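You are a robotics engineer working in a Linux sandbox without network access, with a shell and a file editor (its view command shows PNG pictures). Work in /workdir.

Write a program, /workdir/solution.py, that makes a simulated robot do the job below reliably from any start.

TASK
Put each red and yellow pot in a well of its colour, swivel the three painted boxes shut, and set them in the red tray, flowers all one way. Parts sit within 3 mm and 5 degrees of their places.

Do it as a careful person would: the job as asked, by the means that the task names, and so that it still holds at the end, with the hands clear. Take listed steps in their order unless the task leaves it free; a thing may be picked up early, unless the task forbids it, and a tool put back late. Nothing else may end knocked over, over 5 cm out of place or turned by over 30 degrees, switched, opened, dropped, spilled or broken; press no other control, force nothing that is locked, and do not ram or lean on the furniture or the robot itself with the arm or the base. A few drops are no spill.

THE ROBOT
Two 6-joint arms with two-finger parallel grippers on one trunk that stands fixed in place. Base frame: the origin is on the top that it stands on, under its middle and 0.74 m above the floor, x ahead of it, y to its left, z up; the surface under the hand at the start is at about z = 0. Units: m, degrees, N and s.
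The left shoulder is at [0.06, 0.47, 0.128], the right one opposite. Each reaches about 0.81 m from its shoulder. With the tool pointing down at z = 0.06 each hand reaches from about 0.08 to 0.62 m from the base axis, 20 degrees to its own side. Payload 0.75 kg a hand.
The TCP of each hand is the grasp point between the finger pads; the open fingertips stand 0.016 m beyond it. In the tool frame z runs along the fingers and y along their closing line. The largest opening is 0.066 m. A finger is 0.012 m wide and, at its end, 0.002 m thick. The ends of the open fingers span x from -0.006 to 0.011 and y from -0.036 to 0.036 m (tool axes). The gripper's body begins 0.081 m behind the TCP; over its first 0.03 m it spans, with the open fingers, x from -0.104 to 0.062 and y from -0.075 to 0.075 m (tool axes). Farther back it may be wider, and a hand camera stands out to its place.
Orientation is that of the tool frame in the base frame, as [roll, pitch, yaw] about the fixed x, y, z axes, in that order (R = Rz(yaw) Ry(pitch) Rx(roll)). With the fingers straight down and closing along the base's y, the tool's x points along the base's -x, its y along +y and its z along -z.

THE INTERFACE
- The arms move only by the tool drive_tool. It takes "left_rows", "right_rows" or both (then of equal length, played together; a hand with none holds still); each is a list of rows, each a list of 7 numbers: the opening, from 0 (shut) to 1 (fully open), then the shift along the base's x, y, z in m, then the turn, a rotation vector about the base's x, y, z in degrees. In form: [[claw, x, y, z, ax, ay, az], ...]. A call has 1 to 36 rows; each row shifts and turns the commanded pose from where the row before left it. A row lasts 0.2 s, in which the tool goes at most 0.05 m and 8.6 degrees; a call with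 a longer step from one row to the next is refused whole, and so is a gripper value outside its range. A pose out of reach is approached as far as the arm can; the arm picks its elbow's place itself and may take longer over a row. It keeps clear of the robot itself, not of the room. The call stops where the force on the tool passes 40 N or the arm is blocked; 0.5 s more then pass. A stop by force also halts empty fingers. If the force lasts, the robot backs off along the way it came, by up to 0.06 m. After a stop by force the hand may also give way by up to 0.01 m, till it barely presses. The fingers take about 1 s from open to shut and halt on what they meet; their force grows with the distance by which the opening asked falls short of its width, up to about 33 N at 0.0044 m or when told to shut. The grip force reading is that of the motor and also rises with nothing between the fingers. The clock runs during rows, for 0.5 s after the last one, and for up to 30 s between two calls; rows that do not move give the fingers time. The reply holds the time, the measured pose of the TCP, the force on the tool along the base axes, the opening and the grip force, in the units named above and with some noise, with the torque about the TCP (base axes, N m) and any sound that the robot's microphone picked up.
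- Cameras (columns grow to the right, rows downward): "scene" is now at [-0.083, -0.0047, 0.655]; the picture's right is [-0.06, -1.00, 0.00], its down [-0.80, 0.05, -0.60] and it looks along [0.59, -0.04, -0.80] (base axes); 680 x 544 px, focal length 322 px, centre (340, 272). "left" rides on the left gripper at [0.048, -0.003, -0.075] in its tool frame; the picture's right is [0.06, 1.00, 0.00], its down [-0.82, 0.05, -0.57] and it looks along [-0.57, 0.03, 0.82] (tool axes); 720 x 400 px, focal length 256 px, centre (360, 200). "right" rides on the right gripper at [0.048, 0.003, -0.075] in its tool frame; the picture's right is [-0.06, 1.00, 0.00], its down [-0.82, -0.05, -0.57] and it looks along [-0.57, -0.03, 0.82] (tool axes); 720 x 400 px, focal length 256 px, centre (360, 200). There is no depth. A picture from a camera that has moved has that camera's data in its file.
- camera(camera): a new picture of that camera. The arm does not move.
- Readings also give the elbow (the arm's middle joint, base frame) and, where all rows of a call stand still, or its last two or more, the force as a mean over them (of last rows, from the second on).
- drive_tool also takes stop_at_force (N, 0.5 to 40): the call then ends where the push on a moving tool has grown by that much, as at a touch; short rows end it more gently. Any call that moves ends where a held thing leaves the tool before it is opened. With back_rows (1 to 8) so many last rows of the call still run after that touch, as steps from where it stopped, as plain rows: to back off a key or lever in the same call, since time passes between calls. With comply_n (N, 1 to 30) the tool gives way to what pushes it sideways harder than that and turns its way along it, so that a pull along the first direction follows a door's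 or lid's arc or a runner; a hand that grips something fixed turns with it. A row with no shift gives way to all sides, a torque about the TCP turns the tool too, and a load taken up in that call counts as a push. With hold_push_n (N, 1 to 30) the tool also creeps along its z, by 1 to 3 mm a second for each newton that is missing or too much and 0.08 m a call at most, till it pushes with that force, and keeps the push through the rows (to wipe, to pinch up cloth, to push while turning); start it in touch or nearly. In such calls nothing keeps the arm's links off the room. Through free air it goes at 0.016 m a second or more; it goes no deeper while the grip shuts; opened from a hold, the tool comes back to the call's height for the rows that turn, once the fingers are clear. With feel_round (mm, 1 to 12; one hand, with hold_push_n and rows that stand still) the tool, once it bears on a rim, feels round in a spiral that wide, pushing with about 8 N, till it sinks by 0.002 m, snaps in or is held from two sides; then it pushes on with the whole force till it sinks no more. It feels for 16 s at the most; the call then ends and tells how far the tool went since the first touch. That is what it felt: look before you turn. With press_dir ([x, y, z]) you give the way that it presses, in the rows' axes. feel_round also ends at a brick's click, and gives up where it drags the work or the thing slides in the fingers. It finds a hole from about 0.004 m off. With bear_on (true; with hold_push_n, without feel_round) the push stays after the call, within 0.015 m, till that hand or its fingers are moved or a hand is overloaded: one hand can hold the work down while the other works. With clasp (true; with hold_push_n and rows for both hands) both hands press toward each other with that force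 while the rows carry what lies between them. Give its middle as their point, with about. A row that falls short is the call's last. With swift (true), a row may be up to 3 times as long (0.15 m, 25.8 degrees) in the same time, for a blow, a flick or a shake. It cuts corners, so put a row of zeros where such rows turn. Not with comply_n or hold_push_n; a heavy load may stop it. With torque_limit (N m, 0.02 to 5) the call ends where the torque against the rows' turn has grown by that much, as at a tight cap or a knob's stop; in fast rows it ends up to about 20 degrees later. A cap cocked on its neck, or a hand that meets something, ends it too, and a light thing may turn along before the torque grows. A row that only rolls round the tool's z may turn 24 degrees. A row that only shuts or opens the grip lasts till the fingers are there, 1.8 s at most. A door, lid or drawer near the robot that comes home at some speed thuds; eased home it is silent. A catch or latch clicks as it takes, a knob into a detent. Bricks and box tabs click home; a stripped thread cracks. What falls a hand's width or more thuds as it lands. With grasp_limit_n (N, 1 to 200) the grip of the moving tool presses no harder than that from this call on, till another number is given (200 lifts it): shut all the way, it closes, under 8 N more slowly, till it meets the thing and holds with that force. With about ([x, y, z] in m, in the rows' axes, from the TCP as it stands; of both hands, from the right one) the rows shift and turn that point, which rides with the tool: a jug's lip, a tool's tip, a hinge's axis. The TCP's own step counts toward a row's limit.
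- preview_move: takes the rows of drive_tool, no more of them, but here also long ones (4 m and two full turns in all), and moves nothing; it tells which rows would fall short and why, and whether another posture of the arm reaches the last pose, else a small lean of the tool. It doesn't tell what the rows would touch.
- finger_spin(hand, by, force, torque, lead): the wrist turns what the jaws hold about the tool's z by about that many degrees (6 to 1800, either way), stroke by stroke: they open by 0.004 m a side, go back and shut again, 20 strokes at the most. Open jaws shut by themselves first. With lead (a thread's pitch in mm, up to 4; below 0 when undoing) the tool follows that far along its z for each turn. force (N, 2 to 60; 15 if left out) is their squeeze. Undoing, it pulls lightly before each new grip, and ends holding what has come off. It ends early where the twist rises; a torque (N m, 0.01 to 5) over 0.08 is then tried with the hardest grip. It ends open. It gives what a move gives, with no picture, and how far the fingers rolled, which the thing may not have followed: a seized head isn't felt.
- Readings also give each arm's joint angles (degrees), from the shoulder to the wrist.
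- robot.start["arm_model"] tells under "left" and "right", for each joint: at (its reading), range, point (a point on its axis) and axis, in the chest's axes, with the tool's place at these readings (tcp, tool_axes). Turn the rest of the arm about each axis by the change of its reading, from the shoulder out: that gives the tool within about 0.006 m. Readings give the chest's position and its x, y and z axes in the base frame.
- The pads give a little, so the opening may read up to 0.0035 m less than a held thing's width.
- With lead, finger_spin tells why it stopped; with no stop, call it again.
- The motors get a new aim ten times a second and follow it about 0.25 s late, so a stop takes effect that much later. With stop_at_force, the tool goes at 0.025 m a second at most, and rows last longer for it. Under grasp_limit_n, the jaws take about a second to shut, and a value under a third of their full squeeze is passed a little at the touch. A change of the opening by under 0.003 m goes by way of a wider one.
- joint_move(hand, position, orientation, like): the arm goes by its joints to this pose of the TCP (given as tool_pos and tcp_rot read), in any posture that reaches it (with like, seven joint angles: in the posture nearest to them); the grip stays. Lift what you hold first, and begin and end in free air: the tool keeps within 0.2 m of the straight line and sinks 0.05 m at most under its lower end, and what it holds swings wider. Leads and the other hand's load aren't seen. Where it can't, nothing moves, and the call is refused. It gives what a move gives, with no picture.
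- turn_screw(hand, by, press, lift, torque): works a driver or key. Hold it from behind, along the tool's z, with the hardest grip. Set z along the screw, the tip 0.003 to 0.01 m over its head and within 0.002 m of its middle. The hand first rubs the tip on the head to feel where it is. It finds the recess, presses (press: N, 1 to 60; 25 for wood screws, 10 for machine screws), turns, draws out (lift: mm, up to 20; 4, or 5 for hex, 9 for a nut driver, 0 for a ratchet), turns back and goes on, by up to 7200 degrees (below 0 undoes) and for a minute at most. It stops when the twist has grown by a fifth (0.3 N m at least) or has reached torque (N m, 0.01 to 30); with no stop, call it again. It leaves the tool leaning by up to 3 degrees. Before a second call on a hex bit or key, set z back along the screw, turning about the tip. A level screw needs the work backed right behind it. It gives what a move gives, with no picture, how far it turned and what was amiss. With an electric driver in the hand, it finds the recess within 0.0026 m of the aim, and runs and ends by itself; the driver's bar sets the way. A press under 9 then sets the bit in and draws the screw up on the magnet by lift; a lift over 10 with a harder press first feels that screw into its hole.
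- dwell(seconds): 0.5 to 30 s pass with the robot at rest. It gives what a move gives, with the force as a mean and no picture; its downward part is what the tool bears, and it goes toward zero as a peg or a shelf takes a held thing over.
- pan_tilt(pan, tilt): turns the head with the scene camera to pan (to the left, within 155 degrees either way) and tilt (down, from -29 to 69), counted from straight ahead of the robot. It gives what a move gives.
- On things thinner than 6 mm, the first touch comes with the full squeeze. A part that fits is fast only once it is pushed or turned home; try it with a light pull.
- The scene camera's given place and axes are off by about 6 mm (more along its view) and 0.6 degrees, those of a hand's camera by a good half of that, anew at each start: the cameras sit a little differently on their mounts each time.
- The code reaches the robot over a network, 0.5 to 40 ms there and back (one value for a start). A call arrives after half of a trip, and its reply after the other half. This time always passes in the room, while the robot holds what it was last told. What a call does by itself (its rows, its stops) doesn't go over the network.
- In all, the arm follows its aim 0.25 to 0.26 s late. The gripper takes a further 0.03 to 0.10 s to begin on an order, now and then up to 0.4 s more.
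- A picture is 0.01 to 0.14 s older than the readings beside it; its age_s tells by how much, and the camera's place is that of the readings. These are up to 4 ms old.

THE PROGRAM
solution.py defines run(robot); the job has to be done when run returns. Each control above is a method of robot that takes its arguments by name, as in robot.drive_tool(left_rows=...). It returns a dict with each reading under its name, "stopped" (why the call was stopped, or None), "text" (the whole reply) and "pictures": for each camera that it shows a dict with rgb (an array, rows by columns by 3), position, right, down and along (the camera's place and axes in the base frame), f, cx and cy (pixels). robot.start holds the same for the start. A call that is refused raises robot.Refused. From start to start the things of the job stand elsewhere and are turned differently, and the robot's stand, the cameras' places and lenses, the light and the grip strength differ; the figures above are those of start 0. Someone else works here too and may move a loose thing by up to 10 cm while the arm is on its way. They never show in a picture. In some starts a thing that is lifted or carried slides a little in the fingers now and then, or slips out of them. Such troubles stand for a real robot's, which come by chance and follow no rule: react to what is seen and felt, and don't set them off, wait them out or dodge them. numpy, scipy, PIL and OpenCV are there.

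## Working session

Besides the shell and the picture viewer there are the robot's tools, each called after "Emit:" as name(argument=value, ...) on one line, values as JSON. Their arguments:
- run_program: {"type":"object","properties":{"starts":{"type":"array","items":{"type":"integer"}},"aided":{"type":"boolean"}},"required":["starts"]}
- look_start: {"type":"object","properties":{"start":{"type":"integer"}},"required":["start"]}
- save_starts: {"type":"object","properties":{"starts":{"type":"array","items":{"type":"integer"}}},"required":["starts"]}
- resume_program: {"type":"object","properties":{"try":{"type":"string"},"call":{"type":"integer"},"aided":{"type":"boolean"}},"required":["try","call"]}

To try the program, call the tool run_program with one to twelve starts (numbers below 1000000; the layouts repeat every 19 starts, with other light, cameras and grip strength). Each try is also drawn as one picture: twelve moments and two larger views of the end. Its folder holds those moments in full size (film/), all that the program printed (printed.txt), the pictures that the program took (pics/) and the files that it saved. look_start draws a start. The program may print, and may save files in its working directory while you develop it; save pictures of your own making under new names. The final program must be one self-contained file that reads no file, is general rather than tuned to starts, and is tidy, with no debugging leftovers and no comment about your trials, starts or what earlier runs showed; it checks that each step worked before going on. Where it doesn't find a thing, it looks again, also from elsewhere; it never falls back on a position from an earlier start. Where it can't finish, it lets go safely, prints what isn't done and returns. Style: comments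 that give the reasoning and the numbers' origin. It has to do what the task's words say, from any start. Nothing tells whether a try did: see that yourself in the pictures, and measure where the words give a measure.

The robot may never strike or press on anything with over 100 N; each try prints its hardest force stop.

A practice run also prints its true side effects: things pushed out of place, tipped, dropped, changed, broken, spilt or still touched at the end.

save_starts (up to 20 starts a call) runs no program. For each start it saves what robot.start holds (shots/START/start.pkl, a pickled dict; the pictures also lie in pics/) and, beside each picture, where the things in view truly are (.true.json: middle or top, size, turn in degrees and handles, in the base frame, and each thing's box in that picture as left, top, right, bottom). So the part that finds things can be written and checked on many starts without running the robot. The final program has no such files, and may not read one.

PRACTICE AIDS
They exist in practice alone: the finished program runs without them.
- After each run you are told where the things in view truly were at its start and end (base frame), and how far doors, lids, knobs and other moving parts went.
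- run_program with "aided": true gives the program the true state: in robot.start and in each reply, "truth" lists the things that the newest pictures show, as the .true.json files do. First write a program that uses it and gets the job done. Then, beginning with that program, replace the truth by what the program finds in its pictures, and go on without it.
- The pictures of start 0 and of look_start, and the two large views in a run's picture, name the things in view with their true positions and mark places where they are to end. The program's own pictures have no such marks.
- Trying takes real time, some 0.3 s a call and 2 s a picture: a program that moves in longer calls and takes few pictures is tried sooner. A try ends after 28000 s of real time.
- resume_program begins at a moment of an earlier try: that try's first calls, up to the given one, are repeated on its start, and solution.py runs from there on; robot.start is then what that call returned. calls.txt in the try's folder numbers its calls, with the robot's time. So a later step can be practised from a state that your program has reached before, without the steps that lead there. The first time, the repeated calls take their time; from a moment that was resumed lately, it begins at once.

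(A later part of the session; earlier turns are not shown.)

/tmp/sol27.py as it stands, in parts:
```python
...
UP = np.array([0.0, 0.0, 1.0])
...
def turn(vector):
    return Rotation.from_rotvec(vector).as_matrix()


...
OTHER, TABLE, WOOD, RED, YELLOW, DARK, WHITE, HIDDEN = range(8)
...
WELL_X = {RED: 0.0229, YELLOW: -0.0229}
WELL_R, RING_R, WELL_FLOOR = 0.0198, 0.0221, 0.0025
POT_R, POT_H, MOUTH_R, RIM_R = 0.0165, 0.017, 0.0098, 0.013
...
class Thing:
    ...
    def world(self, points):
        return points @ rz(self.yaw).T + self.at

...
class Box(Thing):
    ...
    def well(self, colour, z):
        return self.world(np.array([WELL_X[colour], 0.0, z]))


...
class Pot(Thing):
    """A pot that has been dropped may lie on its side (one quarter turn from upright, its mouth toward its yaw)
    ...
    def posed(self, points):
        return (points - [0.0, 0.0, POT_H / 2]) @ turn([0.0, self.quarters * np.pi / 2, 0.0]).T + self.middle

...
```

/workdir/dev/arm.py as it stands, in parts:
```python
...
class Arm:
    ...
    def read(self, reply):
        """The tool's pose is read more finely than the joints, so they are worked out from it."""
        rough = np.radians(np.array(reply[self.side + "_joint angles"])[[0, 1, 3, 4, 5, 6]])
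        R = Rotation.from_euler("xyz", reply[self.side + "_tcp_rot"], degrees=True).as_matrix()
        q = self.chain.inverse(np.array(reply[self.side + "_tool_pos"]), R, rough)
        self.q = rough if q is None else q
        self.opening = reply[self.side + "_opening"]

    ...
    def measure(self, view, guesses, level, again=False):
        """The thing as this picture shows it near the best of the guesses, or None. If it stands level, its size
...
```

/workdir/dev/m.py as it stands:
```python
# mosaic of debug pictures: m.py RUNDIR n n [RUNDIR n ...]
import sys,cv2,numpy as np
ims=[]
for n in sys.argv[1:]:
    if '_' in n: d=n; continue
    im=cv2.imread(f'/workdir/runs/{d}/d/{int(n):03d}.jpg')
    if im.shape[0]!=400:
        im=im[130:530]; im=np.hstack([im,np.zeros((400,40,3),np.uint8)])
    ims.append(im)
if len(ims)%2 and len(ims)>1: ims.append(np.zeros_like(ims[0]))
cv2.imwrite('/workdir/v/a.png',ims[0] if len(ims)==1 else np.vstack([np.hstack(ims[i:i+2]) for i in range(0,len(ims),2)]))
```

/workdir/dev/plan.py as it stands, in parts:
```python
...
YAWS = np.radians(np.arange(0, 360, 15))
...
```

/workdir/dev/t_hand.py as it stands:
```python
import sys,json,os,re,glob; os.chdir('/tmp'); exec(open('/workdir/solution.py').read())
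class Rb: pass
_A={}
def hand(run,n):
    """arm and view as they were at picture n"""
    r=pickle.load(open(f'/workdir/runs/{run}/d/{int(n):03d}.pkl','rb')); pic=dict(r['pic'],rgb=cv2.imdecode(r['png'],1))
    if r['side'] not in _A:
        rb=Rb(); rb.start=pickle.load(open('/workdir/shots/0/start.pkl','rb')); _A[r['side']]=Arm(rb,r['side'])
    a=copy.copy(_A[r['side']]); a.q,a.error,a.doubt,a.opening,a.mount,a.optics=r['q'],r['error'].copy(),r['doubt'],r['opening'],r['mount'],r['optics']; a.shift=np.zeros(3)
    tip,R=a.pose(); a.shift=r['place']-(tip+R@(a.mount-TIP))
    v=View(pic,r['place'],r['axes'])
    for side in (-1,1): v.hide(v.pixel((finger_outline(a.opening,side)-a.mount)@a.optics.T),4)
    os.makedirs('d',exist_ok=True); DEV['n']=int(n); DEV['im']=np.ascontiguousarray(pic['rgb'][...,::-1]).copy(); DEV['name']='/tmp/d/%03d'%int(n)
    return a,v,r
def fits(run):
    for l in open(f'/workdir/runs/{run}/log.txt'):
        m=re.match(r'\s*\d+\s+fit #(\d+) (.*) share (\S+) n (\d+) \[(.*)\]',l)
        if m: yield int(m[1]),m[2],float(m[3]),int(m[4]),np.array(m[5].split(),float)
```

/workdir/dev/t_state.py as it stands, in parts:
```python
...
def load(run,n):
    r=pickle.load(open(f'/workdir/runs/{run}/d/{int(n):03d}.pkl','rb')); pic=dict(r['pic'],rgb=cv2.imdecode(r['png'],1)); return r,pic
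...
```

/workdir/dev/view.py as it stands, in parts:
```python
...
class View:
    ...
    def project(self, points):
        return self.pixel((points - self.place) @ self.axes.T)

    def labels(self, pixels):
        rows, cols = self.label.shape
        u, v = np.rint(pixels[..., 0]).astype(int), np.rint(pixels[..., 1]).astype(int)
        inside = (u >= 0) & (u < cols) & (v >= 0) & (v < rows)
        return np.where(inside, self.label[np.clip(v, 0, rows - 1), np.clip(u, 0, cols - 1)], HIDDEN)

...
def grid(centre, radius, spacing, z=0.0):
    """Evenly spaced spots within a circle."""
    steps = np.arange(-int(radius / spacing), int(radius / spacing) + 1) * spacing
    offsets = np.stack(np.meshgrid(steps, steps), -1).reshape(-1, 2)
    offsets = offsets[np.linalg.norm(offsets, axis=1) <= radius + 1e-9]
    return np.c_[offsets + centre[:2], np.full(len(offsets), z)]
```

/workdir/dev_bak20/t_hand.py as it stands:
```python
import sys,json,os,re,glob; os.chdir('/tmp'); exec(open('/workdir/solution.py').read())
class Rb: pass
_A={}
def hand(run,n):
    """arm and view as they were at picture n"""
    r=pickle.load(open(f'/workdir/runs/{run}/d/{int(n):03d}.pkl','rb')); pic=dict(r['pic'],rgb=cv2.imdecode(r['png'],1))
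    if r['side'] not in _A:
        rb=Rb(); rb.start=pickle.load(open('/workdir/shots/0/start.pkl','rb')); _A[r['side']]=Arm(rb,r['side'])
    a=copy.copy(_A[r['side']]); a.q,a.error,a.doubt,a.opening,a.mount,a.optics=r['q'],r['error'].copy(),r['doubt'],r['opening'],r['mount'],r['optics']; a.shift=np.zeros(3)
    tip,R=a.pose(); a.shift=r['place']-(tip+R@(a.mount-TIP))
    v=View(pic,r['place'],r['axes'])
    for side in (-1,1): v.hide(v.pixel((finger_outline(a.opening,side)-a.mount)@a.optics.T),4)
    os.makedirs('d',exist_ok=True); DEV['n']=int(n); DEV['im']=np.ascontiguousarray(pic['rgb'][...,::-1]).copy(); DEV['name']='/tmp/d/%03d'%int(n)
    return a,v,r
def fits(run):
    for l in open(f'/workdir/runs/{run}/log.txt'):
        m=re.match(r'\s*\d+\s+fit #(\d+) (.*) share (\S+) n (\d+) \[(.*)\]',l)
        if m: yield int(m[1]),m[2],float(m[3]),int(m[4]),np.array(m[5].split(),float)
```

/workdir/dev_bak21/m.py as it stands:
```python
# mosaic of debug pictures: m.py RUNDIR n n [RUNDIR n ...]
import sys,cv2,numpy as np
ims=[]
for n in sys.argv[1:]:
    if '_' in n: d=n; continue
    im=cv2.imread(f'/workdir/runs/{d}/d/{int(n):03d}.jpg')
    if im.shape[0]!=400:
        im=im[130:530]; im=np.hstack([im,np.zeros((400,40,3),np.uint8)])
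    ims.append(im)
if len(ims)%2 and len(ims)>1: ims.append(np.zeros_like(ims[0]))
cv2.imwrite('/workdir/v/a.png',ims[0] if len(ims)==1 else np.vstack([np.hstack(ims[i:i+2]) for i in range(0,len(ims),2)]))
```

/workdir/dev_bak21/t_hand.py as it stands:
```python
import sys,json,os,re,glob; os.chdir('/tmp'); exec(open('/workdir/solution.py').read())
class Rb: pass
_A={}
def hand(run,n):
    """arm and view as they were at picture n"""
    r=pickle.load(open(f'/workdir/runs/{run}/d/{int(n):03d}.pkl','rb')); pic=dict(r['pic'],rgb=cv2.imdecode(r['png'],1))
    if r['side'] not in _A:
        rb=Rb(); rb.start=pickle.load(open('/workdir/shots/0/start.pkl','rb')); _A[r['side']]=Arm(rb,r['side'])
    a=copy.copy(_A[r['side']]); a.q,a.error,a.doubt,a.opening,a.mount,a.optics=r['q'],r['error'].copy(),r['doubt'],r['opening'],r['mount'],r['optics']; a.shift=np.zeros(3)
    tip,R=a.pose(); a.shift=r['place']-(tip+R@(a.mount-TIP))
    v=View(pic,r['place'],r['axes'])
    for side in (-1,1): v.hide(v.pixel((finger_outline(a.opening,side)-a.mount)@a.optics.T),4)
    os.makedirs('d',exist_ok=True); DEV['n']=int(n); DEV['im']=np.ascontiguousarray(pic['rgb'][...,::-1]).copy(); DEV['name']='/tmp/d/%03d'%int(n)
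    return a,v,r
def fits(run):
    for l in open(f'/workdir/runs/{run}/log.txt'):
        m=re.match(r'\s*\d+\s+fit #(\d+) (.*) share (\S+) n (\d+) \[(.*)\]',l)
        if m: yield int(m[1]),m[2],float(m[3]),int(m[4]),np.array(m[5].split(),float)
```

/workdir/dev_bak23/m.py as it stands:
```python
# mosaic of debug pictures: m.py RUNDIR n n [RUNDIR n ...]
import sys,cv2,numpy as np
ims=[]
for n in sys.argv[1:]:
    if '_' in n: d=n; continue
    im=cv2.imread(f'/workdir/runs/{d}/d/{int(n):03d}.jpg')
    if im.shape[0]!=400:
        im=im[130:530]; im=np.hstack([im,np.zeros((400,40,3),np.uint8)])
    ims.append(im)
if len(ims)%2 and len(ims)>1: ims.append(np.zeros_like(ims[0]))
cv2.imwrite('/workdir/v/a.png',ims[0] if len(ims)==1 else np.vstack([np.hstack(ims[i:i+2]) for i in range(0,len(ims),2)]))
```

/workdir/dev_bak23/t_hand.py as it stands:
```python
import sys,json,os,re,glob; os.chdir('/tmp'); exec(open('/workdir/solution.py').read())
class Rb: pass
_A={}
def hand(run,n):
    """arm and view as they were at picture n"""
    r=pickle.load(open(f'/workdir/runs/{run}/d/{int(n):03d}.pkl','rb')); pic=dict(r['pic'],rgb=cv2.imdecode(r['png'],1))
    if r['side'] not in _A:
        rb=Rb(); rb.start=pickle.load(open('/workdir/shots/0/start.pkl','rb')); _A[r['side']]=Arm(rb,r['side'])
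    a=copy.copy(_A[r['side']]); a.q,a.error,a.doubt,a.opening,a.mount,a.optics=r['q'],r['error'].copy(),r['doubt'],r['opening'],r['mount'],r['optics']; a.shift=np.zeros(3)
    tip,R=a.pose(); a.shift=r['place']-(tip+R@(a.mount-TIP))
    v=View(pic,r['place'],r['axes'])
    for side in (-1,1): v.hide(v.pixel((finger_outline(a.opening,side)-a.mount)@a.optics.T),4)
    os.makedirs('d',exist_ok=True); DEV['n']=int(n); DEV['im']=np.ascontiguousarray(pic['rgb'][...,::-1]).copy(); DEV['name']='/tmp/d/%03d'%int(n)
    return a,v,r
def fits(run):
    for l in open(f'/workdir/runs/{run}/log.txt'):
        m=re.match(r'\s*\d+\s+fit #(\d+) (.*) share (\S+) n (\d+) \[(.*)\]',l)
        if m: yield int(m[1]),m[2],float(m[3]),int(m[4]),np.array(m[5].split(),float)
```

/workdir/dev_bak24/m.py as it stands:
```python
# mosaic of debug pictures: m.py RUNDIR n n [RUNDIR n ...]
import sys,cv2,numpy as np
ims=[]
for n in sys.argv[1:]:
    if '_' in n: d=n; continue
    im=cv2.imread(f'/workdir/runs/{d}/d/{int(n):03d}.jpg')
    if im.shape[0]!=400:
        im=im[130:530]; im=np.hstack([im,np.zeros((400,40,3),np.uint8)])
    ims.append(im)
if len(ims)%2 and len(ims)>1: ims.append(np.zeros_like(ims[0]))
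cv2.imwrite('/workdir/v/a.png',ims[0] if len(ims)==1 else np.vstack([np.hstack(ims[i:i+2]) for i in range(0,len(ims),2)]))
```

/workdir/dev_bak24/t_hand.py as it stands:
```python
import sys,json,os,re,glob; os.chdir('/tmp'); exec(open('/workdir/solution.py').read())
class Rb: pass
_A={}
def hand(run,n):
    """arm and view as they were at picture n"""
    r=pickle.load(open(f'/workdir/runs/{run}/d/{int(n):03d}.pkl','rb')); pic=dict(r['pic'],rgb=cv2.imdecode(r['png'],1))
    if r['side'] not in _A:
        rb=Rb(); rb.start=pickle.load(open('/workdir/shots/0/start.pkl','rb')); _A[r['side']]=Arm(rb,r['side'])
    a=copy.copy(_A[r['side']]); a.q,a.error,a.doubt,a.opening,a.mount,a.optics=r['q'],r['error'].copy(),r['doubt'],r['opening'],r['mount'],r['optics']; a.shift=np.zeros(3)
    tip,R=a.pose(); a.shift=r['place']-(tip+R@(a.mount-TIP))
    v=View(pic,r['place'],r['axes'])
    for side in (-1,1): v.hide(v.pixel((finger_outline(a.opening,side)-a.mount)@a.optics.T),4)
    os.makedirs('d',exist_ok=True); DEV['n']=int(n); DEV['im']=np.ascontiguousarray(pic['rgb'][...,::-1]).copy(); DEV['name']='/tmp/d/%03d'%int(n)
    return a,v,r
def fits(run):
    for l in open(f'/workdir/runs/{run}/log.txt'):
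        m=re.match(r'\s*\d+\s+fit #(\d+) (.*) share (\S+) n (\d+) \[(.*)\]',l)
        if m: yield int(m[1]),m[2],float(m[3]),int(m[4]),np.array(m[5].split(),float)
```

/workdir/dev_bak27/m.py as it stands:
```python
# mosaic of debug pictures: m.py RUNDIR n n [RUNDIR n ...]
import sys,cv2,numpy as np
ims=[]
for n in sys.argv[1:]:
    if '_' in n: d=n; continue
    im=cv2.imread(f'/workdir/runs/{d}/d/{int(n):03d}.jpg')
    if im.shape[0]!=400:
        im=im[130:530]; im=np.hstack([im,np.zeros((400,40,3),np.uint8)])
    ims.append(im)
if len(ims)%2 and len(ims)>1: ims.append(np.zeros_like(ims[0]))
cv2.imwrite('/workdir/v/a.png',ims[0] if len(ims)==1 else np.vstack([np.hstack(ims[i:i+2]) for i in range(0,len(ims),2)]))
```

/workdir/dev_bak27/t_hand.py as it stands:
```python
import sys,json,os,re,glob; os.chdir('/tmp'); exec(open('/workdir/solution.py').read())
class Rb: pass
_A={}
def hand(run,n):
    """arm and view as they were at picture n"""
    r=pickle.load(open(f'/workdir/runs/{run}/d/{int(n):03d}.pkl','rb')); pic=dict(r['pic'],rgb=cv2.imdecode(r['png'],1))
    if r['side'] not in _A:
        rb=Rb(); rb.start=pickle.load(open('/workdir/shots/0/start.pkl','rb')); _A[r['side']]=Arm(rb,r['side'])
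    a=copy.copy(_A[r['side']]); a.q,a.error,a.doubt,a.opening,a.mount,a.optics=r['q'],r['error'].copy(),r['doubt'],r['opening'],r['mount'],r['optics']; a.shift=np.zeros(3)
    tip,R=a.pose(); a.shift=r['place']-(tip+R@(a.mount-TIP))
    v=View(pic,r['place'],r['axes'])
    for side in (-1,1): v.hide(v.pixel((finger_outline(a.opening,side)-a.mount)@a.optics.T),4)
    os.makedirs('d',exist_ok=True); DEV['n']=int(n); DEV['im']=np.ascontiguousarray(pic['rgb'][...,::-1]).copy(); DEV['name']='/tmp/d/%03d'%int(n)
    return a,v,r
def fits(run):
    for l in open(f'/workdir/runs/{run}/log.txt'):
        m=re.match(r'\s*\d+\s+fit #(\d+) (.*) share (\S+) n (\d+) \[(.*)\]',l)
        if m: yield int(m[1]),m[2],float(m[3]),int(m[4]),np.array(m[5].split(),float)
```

```bash
cd /workdir/dev; cat > t_well2.py <<'E'
# level fit against leaning fits in the gathered in-well pictures
exec(open('/workdir/dev/t_hand.py').read())
C=pickle.load(open(sys.argv[1],'rb')); out=[]
for c in C:
    a,v,r=hand(c['run'],c['n']); v.place,v.axes=c['place'],c['axes']
    b=Box(c['at'],c['yaw'],c['lid']); place=b.well(c['colour'],WELL_FLOOR)
    def one(G):
        p=a.measure(v,G,level=False)
        if p is None: return (0,0,0,0,0)
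        foot,mouth=p.posed(np.array([[0,0,0],[0,0,POT_H]]))@p.turn.T+p.at
        return (p.share,np.degrees(np.arccos((mouth-foot)[2]/POT_H)),np.linalg.norm((mouth-place)[:2])*1000,(mouth-place)[2]*1000-17,np.linalg.norm((foot-place)[:2])*1000)
    L=one([Pot(place,c['colour'],in_well=True)])
    T=one([Pot(place+z*UP,c['colour'],q,yaw,in_well=True) for q,z in((0.3,0.003),(0.6,0.007)) for yaw in YAWS[::3]])
    out.append(dict(c,L=L,T=T))
pickle.dump(out,open(sys.argv[2],'wb'))
E
(time python3 t_well2.py /tmp/w1.pkl /tmp/x1.pkl) 2>&1 | tail -4 & (python3 t_well2.py /tmp/w2.pkl /tmp/x2.pkl) 2>&1 | tail -3; wait
```

```text
real	2m12.502s
user	2m9.864s
sys	0m0.536s
```

```bash
cd /workdir/dev; cat > /tmp/an.py <<'E'
import pickle,numpy as np
np.set_printoptions(precision=2,suppress=True,linewidth=200)
C=pickle.load(open('/tmp/x1.pkl','rb'))+pickle.load(open('/tmp/x2.pkl','rb'))
print(len(C))
for step in ('fill','look_into','shut'):
    S=[c for c in C if c['step']==step and c['L'][0]>0]
    L=np.array([c['L'] for c in S]); T=np.array([c['T'] for c in S])
    print(step,len(S),'of',sum(c['step']==step for c in C))
    for q in (0,1,5,25,50,75,95,99,100): print('  ',q,np.percentile(L,q,axis=0),np.percentile(T,q,axis=0), np.percentile(T[:,0]-L[:,0],q).round(2))
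print('odd ones')
for c in C:
    L,T=np.array(c['L']),np.array(c['T'])
    if (L[0]>0 or T[0]>0) and (L[0]<0.72 or L[1]>4.5 or L[2]>3 or abs(L[3])>3.5 or T[0]>L[0]+0.03): print(c['run'],c['n'],c['step'],c['colour'],'z%.0f'%(c['tip'][2]*1000),L,T)
E
python3 /tmp/an.py
```

```text
832
fill 406 of 408
   0 [ 0.77  0.09  0.06 -2.2   0.05] [ 0.    0.    0.   -9.49  0.  ] -0.94
   1 [ 0.79  0.12  0.14 -1.91  0.11] [ 0.58  1.4   0.12 -8.06  0.15] -0.39
   5 [ 0.85  0.21  0.29 -1.62  0.25] [ 0.65  2.23  0.32 -4.01  0.71] -0.25
   25 [ 0.98  0.45  0.76 -1.34  0.8 ] [ 0.94  5.01  0.81 -1.37  1.58] -0.02
   50 [ 1.    0.73  1.34 -1.13  1.36] [1.   7.47 1.44 0.08 2.46] 0.0
   75 [ 1.    1.06  2.08 -0.9   2.03] [1.   8.98 2.18 1.27 3.53] 0.0
   95 [ 1.    1.72  2.63 -0.46  2.67] [ 1.   32.95  3.38  2.18  9.84] 0.02
   99 [1.   2.3  2.95 0.06 3.08] [ 1.   42.81  8.06  2.65 11.7 ] 0.04
   100 [ 1.   10.51  3.18  3.11  3.32] [ 1.   51.11 12.85 11.55 13.35] 0.04
look_into 30 of 36
   0 [ 0.56  0.32  0.05 -1.28  0.16] [ 0.56  7.89  0.46 -4.32  2.86] -0.04
   1 [ 0.57  0.32  0.07 -1.25  0.19] [ 0.59  7.92  0.47 -4.04  2.89] -0.04
   5 [ 0.64  0.35  0.25 -1.15  0.28] [ 0.7   8.07  0.51 -3.13  2.96] -0.04
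   25 [ 1.    0.55  0.48 -1.02  0.64] [ 0.96  9.44  0.78 -1.99  3.69] 0.0
   50 [ 1.    0.74  1.4  -0.92  1.5 ] [ 1.   26.76  1.17  1.66  7.12] 0.0
   75 [ 1.    1.38  2.1  -0.7   2.37] [ 1.   29.88  2.17  2.86  8.53] 0.0
   95 [ 1.   18.3   2.41 -0.23  4.82] [ 1.   32.5   2.43  3.33  9.76] 0.08
   99 [ 1.   21.43  2.74  0.15  5.54] [ 1.   33.49  2.46  3.57 10.15] 0.1
   100 [ 1.   22.45  2.86  0.27  5.73] [ 1.   33.88  2.47  3.66 10.21] 0.1
shut 387 of 388
   0 [ 0.62  0.05  0.06 -2.44  0.01] [  0.     0.     0.   -11.58   0.  ] -0.88
   1 [ 0.73  0.09  0.12 -1.91  0.17] [ 0.66  2.98  0.13 -7.82  0.3 ] -0.25
   5 [ 0.92  0.2   0.25 -1.61  0.29] [ 0.81  3.99  0.34 -6.33  1.2 ] -0.08
   25 [ 1.    0.44  0.73 -1.29  0.8 ] [ 0.98  9.02  1.03 -2.06  2.94] -0.02
   50 [ 1.    0.65  1.49 -1.03  1.49] [ 1.   12.02  1.6   0.05  4.59] 0.0
   75 [ 1.    0.99  2.18 -0.81  2.22] [ 1.   30.61  2.31  2.59  8.65] 0.0
   95 [ 1.    1.64  2.62 -0.4   2.8 ] [ 1.   49.25  3.5   4.16 12.66] 0.02
   99 [1.   2.34 2.85 0.   3.17] [ 1.   58.41  4.48  4.72 14.4 ] 0.04
   100 [1.   3.06 3.25 0.28 4.05] [ 1.   77.69 12.1   9.39 17.32] 0.06
odd ones
021_start1005 13 fill 3 z59 [ 0.9   0.59  0.64 -1.15  0.47] [0.94 5.58 1.27 0.79 2.68]
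021_start1007 27 fill 3 z60 [ 0.83  2.2   1.16 -1.69  0.7 ] [ 0.88  3.38  1.25 -1.48  0.79]
021_start1009 50 shut 4 z85 [0.65 1.64 0.18 0.01 0.33] [ 0.71 45.89  1.8   2.23 10.41]
023_start1016 47 fill 4 z68 [ 0.96  0.63  1.47 -1.12  1.64] [1.   3.85 1.15 0.68 2.1 ]
023_start1020 70 shut 4 z82 [ 0.96  0.59  0.25 -0.71  0.42] [ 1.   31.63  0.39 -1.74  8.54]
024_start1029 62 shut 3 z87 [ 0.92  1.2   3.24 -2.44  3.58] [ 0.88 13.1   2.22  2.86  2.62]
024_start1037 68 shut 3 z84 [ 0.69  3.06  3.25 -1.58  4.05] [ 0.68 28.23  2.25 -2.06  8.71]
024_start1038 63 shut 3 z84 [ 1.    1.28  3.04 -1.54  3.41] [1.   5.66 1.83 0.88 1.93]
024_start1042 13 fill 3 z63 [ 0.96  0.53  0.34 -0.93  0.5 ] [ 1.   29.56  0.19 -1.52  8.4 ]
027_start2000 43 fill 3 z68 [ 0.85  1.55  2.21 -0.91  1.76] [ 0.9   4.23  2.28 -0.89  1.83]
027_start2007 54 shut 3 z86 [ 0.62  0.6   2.43 -0.69  2.44] [ 0.69 10.37  1.43  4.72  4.32]
027_start2007 54 shut 4 z86 [ 0.96  0.61  2.4  -0.75  2.55] [ 1.   19.54  2.69 -0.43  3.48]
028_start2012 13 fill 3 z61 [ 0.94  0.21  2.38 -0.88  2.34] [0.98 5.92 2.14 1.03 3.66]
028_start2012 20 fill 4 z67 [ 0.81  0.76  1.79 -1.2   1.96] [0.85 5.97 2.19 1.49 3.06]
028_start2013 20 fill 4 z66 [ 0.96  0.41  1.85 -1.25  1.85] [ 1.   32.4   1.85 -2.45 10.16]
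028_start2014 48 fill 3 z68 [0 0 0 0 0] [ 0.73 29.48  0.37  3.16  8.23]
028_start2014 50 look_into 3 z88 [0 0 0 0 0] [ 0.67 30.23  0.92  4.33  8.61]
028_start2014 86 look_into 3 z87 [ 0.69 17.54  1.91 -0.96  4.49] [ 0.79 26.05  0.77  2.58  7.39]
028_start2014 109 look_into 3 z85 [ 0.73 18.93  2.02 -0.76  5.09] [ 0.77 25.93  0.85  2.73  7.35]
028_start2016 44 fill 3 z71 [ 0.85  2.09  2.14 -1.    1.81] [ 0.9   4.55  2.23 -0.96  0.9 ]
028_start2021 34 fill 4 z72 [ 0.94  0.99  3.04 -1.5   3.08] [ 0.94  3.48  2.91 -1.34  2.62]
028_start2021 41 fill 3 z65 [ 0.81  2.3   3.1  -0.11  2.47] [ 0.62 11.11 12.04  8.65 11.3 ]
028_start2022 57 shut 3 z88 [ 0.96  1.42  0.51 -1.01  0.57] [ 1.   51.05  1.64  0.15 11.58]
029_start2014 11 look_into 3 z79 [ 0.56 22.45  0.89 -0.14  5.73] [ 0.67 28.62  0.73  3.3   7.82]
029_start2014 13 look_into 3 z80 [0 0 0 0 0] [ 0.62 28.9   1.25  2.11  8.17]
029_start2014 23 shut 3 z82 [0 0 0 0 0] [ 0.96 13.49  2.17  1.06  3.83]
030_start2016 41 fill 3 z74 [ 0.98  1.19  3.18 -1.16  3.32] [ 0.98  3.45  3.14 -1.1   2.56]
030_start2016 50 look_into 3 z86 [0.6  4.93 0.41 0.27 1.62] [ 0.56 27.48  0.84  2.58  7.01]
030_start2017 24 fill 4 z69 [ 0.83 10.51  0.19  3.11  3.1 ] [ 0.85 22.85  0.68  4.24  6.07]
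030_start2021 13 fill 3 z72 [ 0.92  0.24  0.6  -1.05  0.53] [ 0.96 33.49  0.67 -2.33  9.24]
```

```bash
cd /workdir/dev; cat crop.py; grep -n "#2[0-4] \|#1[0-9] \|pressed\|in well\|aslant\|STEP" ../runs/029_start2014/log.txt | cut -c1-200 | head -50; python3 m.py 029_start2014 13 15 17 23 >/dev/null 2>&1; ls -la ../v/a.png
```

```text
# raw crops, enlarged: crop.py RUN n x0 y0 w h ...
import sys,cv2,pickle,numpy as np
run=sys.argv[1]; a=list(map(int,sys.argv[2:])); ims=[]
for n,x,y,w,h in zip(*[iter(a)]*5):
    r=pickle.load(open(f'/workdir/runs/{run}/d/{n:03d}.pkl','rb')); im=cv2.imdecode(r['png'],1)[...,::-1][y:y+h,x:x+w]
    im=cv2.resize(im,(720,int(720*h/w)),interpolation=cv2.INTER_CUBIC); cv2.putText(im,str(n),(5,20),0,0.7,(255,255,255)); ims.append(im)
if len(ims)%2: ims.append(np.zeros_like(ims[0]))
cv2.imwrite('/workdir/v/a.png',np.vstack([np.hstack(ims[i:i+2]) for i in range(0,len(ims),2)]))
3:    0 STEP calibrate left
16:  261 STEP calibrate right
29:  274 STEP look_into [256.2 164. ] left 
35:  279 in well [-2.4  0.2 -0.6] 1.352822578029991
37:  279 in well [-1.6 -1.4 -0.8] 0.327103440341697
40:  283 SURVEY #10 cpu 11 b(256,164,-137,l131RY|0.98 0.70) b(465,282,-54,l128|0.95 0.68) b(413,-303,-95,l126|0.94 0.66) t(313,-81,-29|0.00 0.00)
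41:  283 STEP look_into [465.1 281.6] left 
44:  288   fit #11 box share 0.94 n 279 [467.5 280.2 -55.2 129.7  -0.4  -0.4   0.4   0.2   0.2   0.1]
46:  288   fit #11 red pot share 0.52 n 25 [490.9 244.8  -0.    0.  -14.9 -18.9 -11.8   1.6   1.9   0. ]
47:  288   fit #11 red pot-Q share 0.65 n 31 [474.6 260.6 315.    0.   -2.5  -4.2   1.4   1.5   1.7   0. ]
48:  288 aslant 3 share 0.65 tilt 29 mouth [-0.4 -0.7 20.5] foot [-5.5  5.9  5.7]
49:  288   fit #11 yellow pot share 1.00 n 48 [451.7 300.7  -0.    0.    1.    0.2  -0.1   2.8   2.5   0. ]
50:  288 in well [-1.3  0.4 -1. ] 0.21238641422311608
53:  293   fit #12 box share 0.98 n 186 [466.3 280.9 -55.2 129.7  -0.1  -0.1  -0.1   0.3   0.2   0.1]
60:  303 pressed [ 1.8  0.7 11.2]
64:  310   fit #13 box share 0.95 n 285 [466.  280.5 -55.1 129.7  -0.2  -0.2   0.3   0.2   0.2   0.1]
66:  310   fit #13 red pot share 0.38 n 18 [480.3 258.6  -0.    0.   -3.3  -5.3  -1.2   3.4   3.5   0. ]
67:  310   fit #13 red pot-Q share 0.62 n 30 [470.6 248.7  -0.    0.   -8.4 -15.    4.7   1.3   1.7   0. ]
68:  310 aslant 3 share 0.62 tilt 27 mouth [ 0.3  0.4 20.9] foot [-6.2  4.4  5.7]
69:  310   fit #13 yellow pot share 1.00 n 48 [452.2 301.1  -0.    0.    0.3   0.9  -1.    2.7   2.4   0. ]
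70:  310 in well [-1.4  0.2 -0.3] 1.3917396060758815
73:  315   fit #14 box share 0.99 n 187 [466.2 281.1 -55.5 129.7  -0.2  -0.1  -0.1   0.3   0.3   0.1]
78:  324 pressed [0.7 2.5 2.1]
82:  331   fit #15 box share 0.96 n 290 [465.4 280.9 -55.4 129.7   0.   -0.1   0.2   0.2   0.2   0.1]
84:  331   fit #15 red pot share 1.00 n 48 [478.2 264.4  -0.    0.    0.9  -0.   -0.5   2.7   2.9   0. ]
85:  331 in well [-0.5  2.  -1.1] 0.5250965044667456
86:  331   fit #15 yellow pot share 1.00 n 48 [451.4 301.    0.    0.    1.    0.3  -0.4   2.8   2.5   0. ]
87:  331 in well [-1.3  0.5 -1. ] 0.5334945078732849
90:  334 SURVEY #16 cpu 16 b(256,164,-137,l131RY|0.98 0.70) b(465,281,-54,l128RY|0.95 0.70) b(413,-303,-95,l126|0.94 0.66) t(313,-82,-29|0.00 0.00)
91:  334 STEP look_into [ 413.3 -303.2] right 
94:  338   fit #17 box share 0.93 n 282 [ 414.  -304.4  -95.   130.     0.2   -0.    -0.2    0.2    0.2    0.1]
96:  338   fit #17 red pot share 1.00 n 48 [ 413.5 -328.2   -0.     0.     0.2   -0.9   -1.3    2.5    2.6    0. ]
97:  338 in well [ 0.3 -0.5 -0.7] 1.550072468858938
98:  338   fit #17 yellow pot share 1.00 n 48 [ 416.4 -281.8    0.     0.     1.    -0.4   -0.4    2.8    3.1    0. ]
99:  338 in well [ 0.2 -0.4 -0.9] 0.5710136297905436
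102:  341 SURVEY #18 cpu 17 b(256,164,-137,l131RY|0.98 0.72) b(465,281,-54,l128RY|0.95 0.70) b(413,-303,-95,l126RY|0.94 0.66) t(313,-82,-29|0.00 0.00)
103:  341 STEP shut [256.2 164. ] left -1.0 0.0
106:  346   fit #19 box share 0.96 n 285 [ 253.5  163.9 -138.5  130.4    0.3    0.1   -0.2    0.2    0.2    0.1]
108:  346   fit #19 red pot share 1.00 n 48 [236.1 148.   -0.    0.    1.1  -0.5  -0.6   2.7   2.3   0. ]
109:  346 in well [-2.4 -0.  -1. ] 0.7462349241423687
111:  346   fit #19 yellow pot share 1.00 n 48 [271.2 177.5  -0.    0.    1.2   0.1  -0.4   3.    3.1   0. ]
112:  346 in well [-1.5 -1.5 -1.3] 0.4651061816658403
116:  348   fit #20 box share 0.86 n 155 [ 253.   165.6 -138.5  130.5   -0.2   -0.    -0.1    0.2    0.1    0.1]
121:  361   fit #21 box share 0.96 n 107 [ 240.2  170.6 -156.2   -0.1    0.4    0.2    0.1    0.5    0.4    0.1]
124:  365 SURVEY #22 cpu 21 b(465,281,-55,l128RY|0.94 0.69) b(413,-303,-95,l126RY|0.93 0.66) b(241,171,-155,l0RYS|1.00 0.94) t(313,-82,-29|0.00 0.00)
125:  365 STEP shut [465.5 281.2] left 1.92 0.0
128:  372   fit #23 box share 0.98 n 298 [466.8 281.8 -55.8 130.1  -0.2   0.3   0.1   0.2   0.2   0.1]
131:  372   fit #23 red pot share 0.40 n 19 [479.1 262.8   0.    0.   14.1  -1.4  -0.7   5.8   5.8   0. ]
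133:  372   fit #23 yellow pot share 0.96 n 46 [453.  300.4   0.    0.    1.5  -0.4  -1.3   2.4   2.2   0. ]
134:  372 in well [-1.6  0.6 -1. ] 1.3895466506907403
-rw-r--r-- 1 agent agent 1225188 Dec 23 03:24 ../v/a.png
```

```bash
cd /workdir/dev; python3 crop.py 029_start2014 15 240 30 260 200 23 240 100 260 200; python3 - <<'E'
import cv2,numpy as np
a=cv2.imread('/workdir/v/a.png'); b=np.hstack([cv2.imread('/workdir/runs/029_start2014/d/%03d.jpg'%n) for n in (15,23)])
cv2.imwrite('/workdir/v/a.png',np.vstack([b,a]))
E
```

```text
(no output)
```

View /workdir/v/a.png

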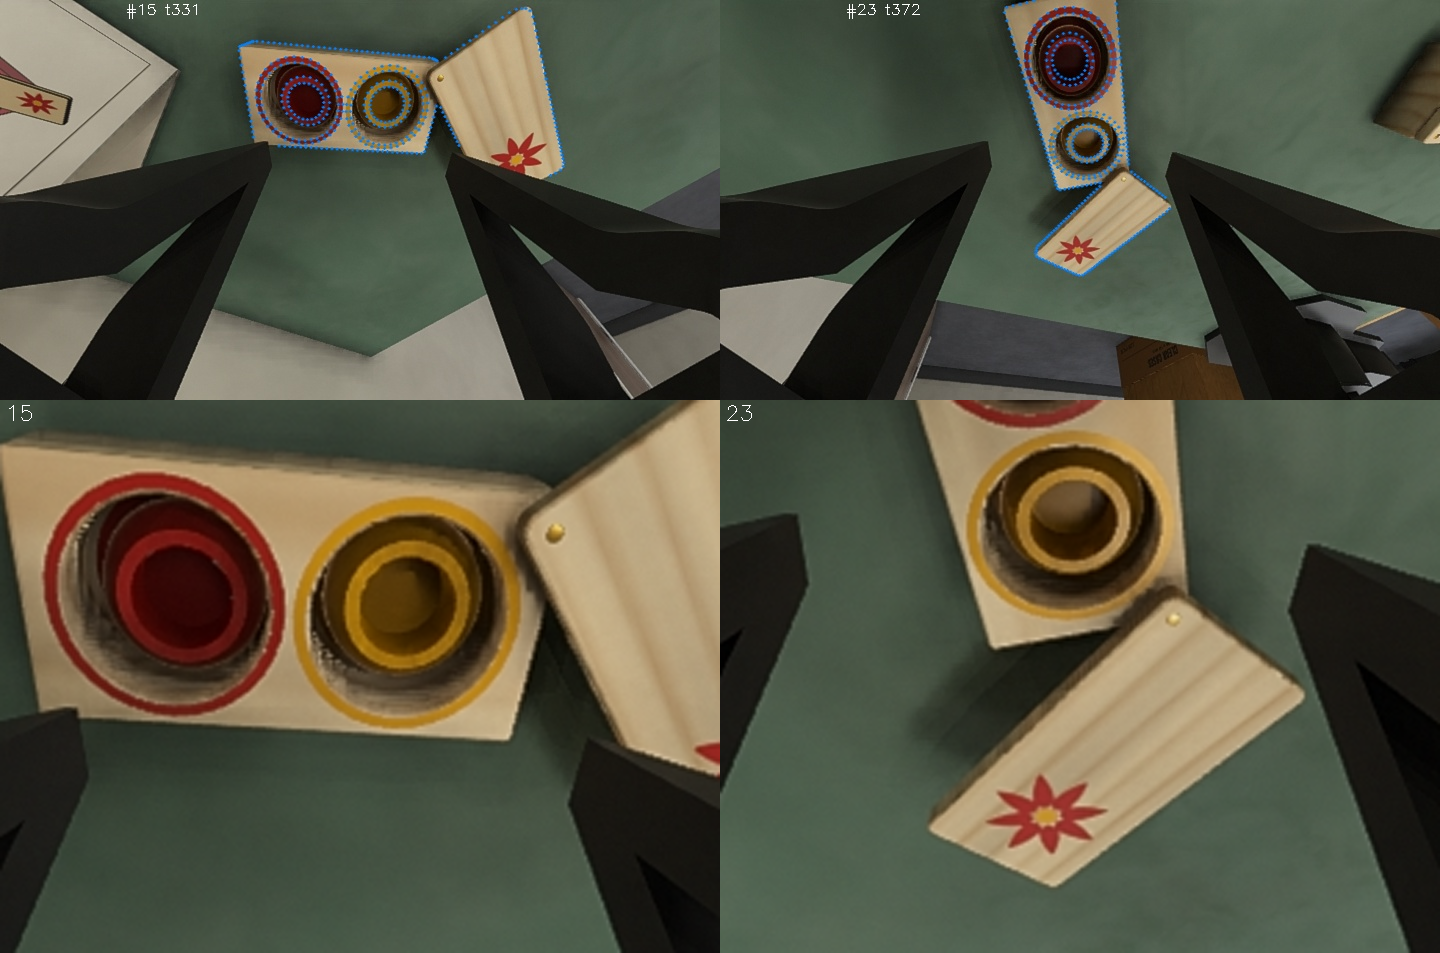

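```bash
cd /workdir/dev; cat > t_well3.py <<'E'
# best leaning fit in the other well after a fill (often empty)
exec(open('/workdir/dev/t_hand.py').read())
Pot.least_share=0.0
C=[c for c in pickle.load(open(sys.argv[1],'rb')) if c['step']!='shut']; out=[]
for c in C:
    a,v,r=hand(c['run'],c['n']); v.place,v.axes=c['place'],c['axes']
    b=Box(c['at'],c['yaw'],c['lid'])
    for colour in (RED,YELLOW):
        place=b.well(colour,WELL_FLOOR)
        def one(G):
            p=a.measure(v,G,level=False)
            if p is None: return (0,0,0,0,0)
            foot,mouth=p.posed(np.array([[0,0,0],[0,0,POT_H]]))@p.turn.T+p.at
            return (p.share,np.degrees(np.arccos((mouth-foot)[2]/POT_H)),np.linalg.norm((mouth-place)[:2])*1000,(mouth-place)[2]*1000-17,np.linalg.norm((foot-place)[:2])*1000)
        L=one([Pot(place,colour,in_well=True)])
        T=one([Pot(place+z*UP,colour,q,yaw,in_well=True) for q,z in((0.3,0.003),(0.6,0.007)) for yaw in YAWS[::3]]) if L[0]<0.9 else (0,0,0,0,0)
        P=b.world(grid(np.array([WELL_X[colour],0]),0.014,0.002,0.02)); lab=v.labels(v.project(P)); vis=lab!=HIDDEN
        out.append(dict(c,L=L,T=T,own=colour==c['colour'],col=colour,vis=vis.mean(),paint=(lab[vis]==colour).mean() if vis.any() else -1))
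pickle.dump(out,open(sys.argv[2],'wb'))
E
python3 t_well3.py /tmp/w1.pkl /tmp/y1.pkl & python3 t_well3.py /tmp/w2.pkl /tmp/y2.pkl; wait
cat > /tmp/an.py <<'E'
import pickle,numpy as np
np.set_printoptions(precision=2,suppress=True,linewidth=200)
C=pickle.load(open('/tmp/y1.pkl','rb'))+pickle.load(open('/tmp/y2.pkl','rb'))
for col in (3,4):
  for nm,S in (('full',[c for c in C if c['col']==col and c['L'][0]>=0.7]),('other',[c for c in C if c['col']==col and c['L'][0]<0.7 and c['vis']>0.9])):
    print(col,nm,len(S),'paint',np.percentile([c['paint'] for c in S],[0,1,5,50,95,99,100]),'T',np.percentile([c['T'][0] for c in S],[0,5,50,90,95,99,100]),'L',np.percentile([c['L'][0] for c in S],[0,5,50,90,95,99,100]))
for c in C:
    if c['L'][0]<0.7 and c['vis']>0.9 and (c['T'][0]>0.42 or c['own']): print(c['run'],c['n'],c['step'],c['col'],c['own'],'paint %.2f'%c['paint'],np.array(c['L']),np.array(c['T']))
E
python3 /tmp/an.py
```

```text
3 full 316 paint [0.41 0.48 0.67 0.95 1.   1.   1.  ] T [0.   0.   0.   0.62 0.82 0.9  0.94] L [0.73 0.83 1.   1.   1.   1.   1.  ]
3 other 59 paint [0.03 0.03 0.31 0.66 0.98 0.98 0.98] T [0.   0.   0.38 0.67 0.67 0.79 0.79] L [0.   0.   0.   0.48 0.6  0.69 0.69]
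4 full 293 paint [0.39 0.42 0.62 0.97 1.   1.   1.  ] T [0.   0.   0.   0.68 0.82 0.88 0.92] L [0.75 0.81 1.   1.   1.   1.   1.  ]
4 other 47 paint [0.16 0.17 0.18 0.62 0.91 1.   1.  ] T [0.   0.   0.35 0.44 0.48 0.61 0.71] L [0.   0.   0.   0.38 0.4  0.57 0.69]
021_start1000 27 fill 4 False paint 0.81 [0.69 2.73 4.17 1.21 4.93] [ 0.71  2.19  1.48 -1.8   1.64]
021_start1006 29 fill 4 False paint 0.62 [0 0 0 0 0] [ 0.44 50.74  8.53  3.57  8.63]
021_start1009 27 fill 3 False paint 0.65 [ 0.35  1.35 10.06  7.86  9.84] [ 0.44 24.55  7.02  1.02  2.52]
021_start1011 64 look_into 4 True paint 0.91 [0 0 0 0 0] [ 0.38 57.5  10.2  -4.3   5.9 ]
023_start1012 13 fill 4 False paint 0.68 [0.35 4.66 9.72 6.18 9.96] [ 0.5  26.02  7.91  3.23  5.66]
023_start1017 13 fill 4 False paint 0.62 [0.44 5.82 9.88 7.04 8.18] [ 0.44 51.47  9.96  5.51  3.67]
024_start1027 22 fill 4 False paint 0.62 [ 0.33  3.38 11.19 11.8  11.82] [ 0.48 33.25  3.97 -2.2   5.54]
024_start1032 35 look_into 3 True paint 0.91 [ 0.4   5.84  7.53 29.1   8.58] [ 0.44 19.98  6.27 22.72  3.02]
024_start1032 35 look_into 3 False paint 0.91 [ 0.4   5.84  7.53 29.1   8.58] [ 0.44 19.98  6.27 22.72  3.02]
024_start1032 35 look_into 4 True paint 0.83 [ 0.33  1.29  9.06 19.26  9.44] [ 0.35 27.66  5.91 10.67  4.67]
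024_start1040 27 fill 4 False paint 0.61 [0 0 0 0 0] [ 0.48 34.73  8.03 -9.49  1.85]
025_start1038 43 look_into 4 True paint 0.86 [0 0 0 0 0] [ 0.38 26.44  7.44 19.61 10.35]
028_start2014 48 fill 3 True paint 0.75 [0 0 0 0 0] [ 0.73 29.48  0.37  3.16  8.23]
028_start2014 50 look_into 3 True paint 0.94 [ 0.46 18.99  1.28 -1.76  4.76] [ 0.67 30.23  0.92  4.33  8.61]
028_start2014 50 look_into 3 False paint 0.94 [ 0.46 18.99  1.28 -1.76  4.76] [ 0.67 30.23  0.92  4.33  8.61]
028_start2014 86 look_into 3 True paint 0.93 [ 0.69 17.54  1.91 -0.96  4.49] [ 0.79 26.05  0.77  2.58  7.39]
028_start2014 86 look_into 3 False paint 0.93 [ 0.69 17.54  1.91 -0.96  4.49] [ 0.79 26.05  0.77  2.58  7.39]
028_start2019 13 fill 4 False paint 0.74 [0 0 0 0 0] [ 0.44 24.27  9.09  5.78  7.37]
029_start2014 11 look_into 3 True paint 0.94 [ 0.56 22.45  0.89 -0.14  5.73] [ 0.67 28.62  0.73  3.3   7.82]
029_start2014 11 look_into 3 False paint 0.94 [ 0.56 22.45  0.89 -0.14  5.73] [ 0.67 28.62  0.73  3.3   7.82]
029_start2014 13 look_into 3 True paint 0.94 [0.42 5.84 1.75 1.05 3.25] [ 0.62 28.9   1.25  2.11  8.17]
029_start2014 13 look_into 3 False paint 0.94 [0.42 5.84 1.75 1.05 3.25] [ 0.62 28.9   1.25  2.11  8.17]
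030_start2016 48 fill 3 True paint 0.83 [0 0 0 0 0] [ 0.52 39.4  10.81 14.86 16.71]
030_start2016 50 look_into 3 True paint 0.98 [0.6  4.93 0.41 0.27 1.62] [ 0.56 27.48  0.84  2.58  7.01]
030_start2016 50 look_into 3 False paint 0.98 [0.6  4.93 0.41 0.27 1.62] [ 0.56 27.48  0.84  2.58  7.01]
```

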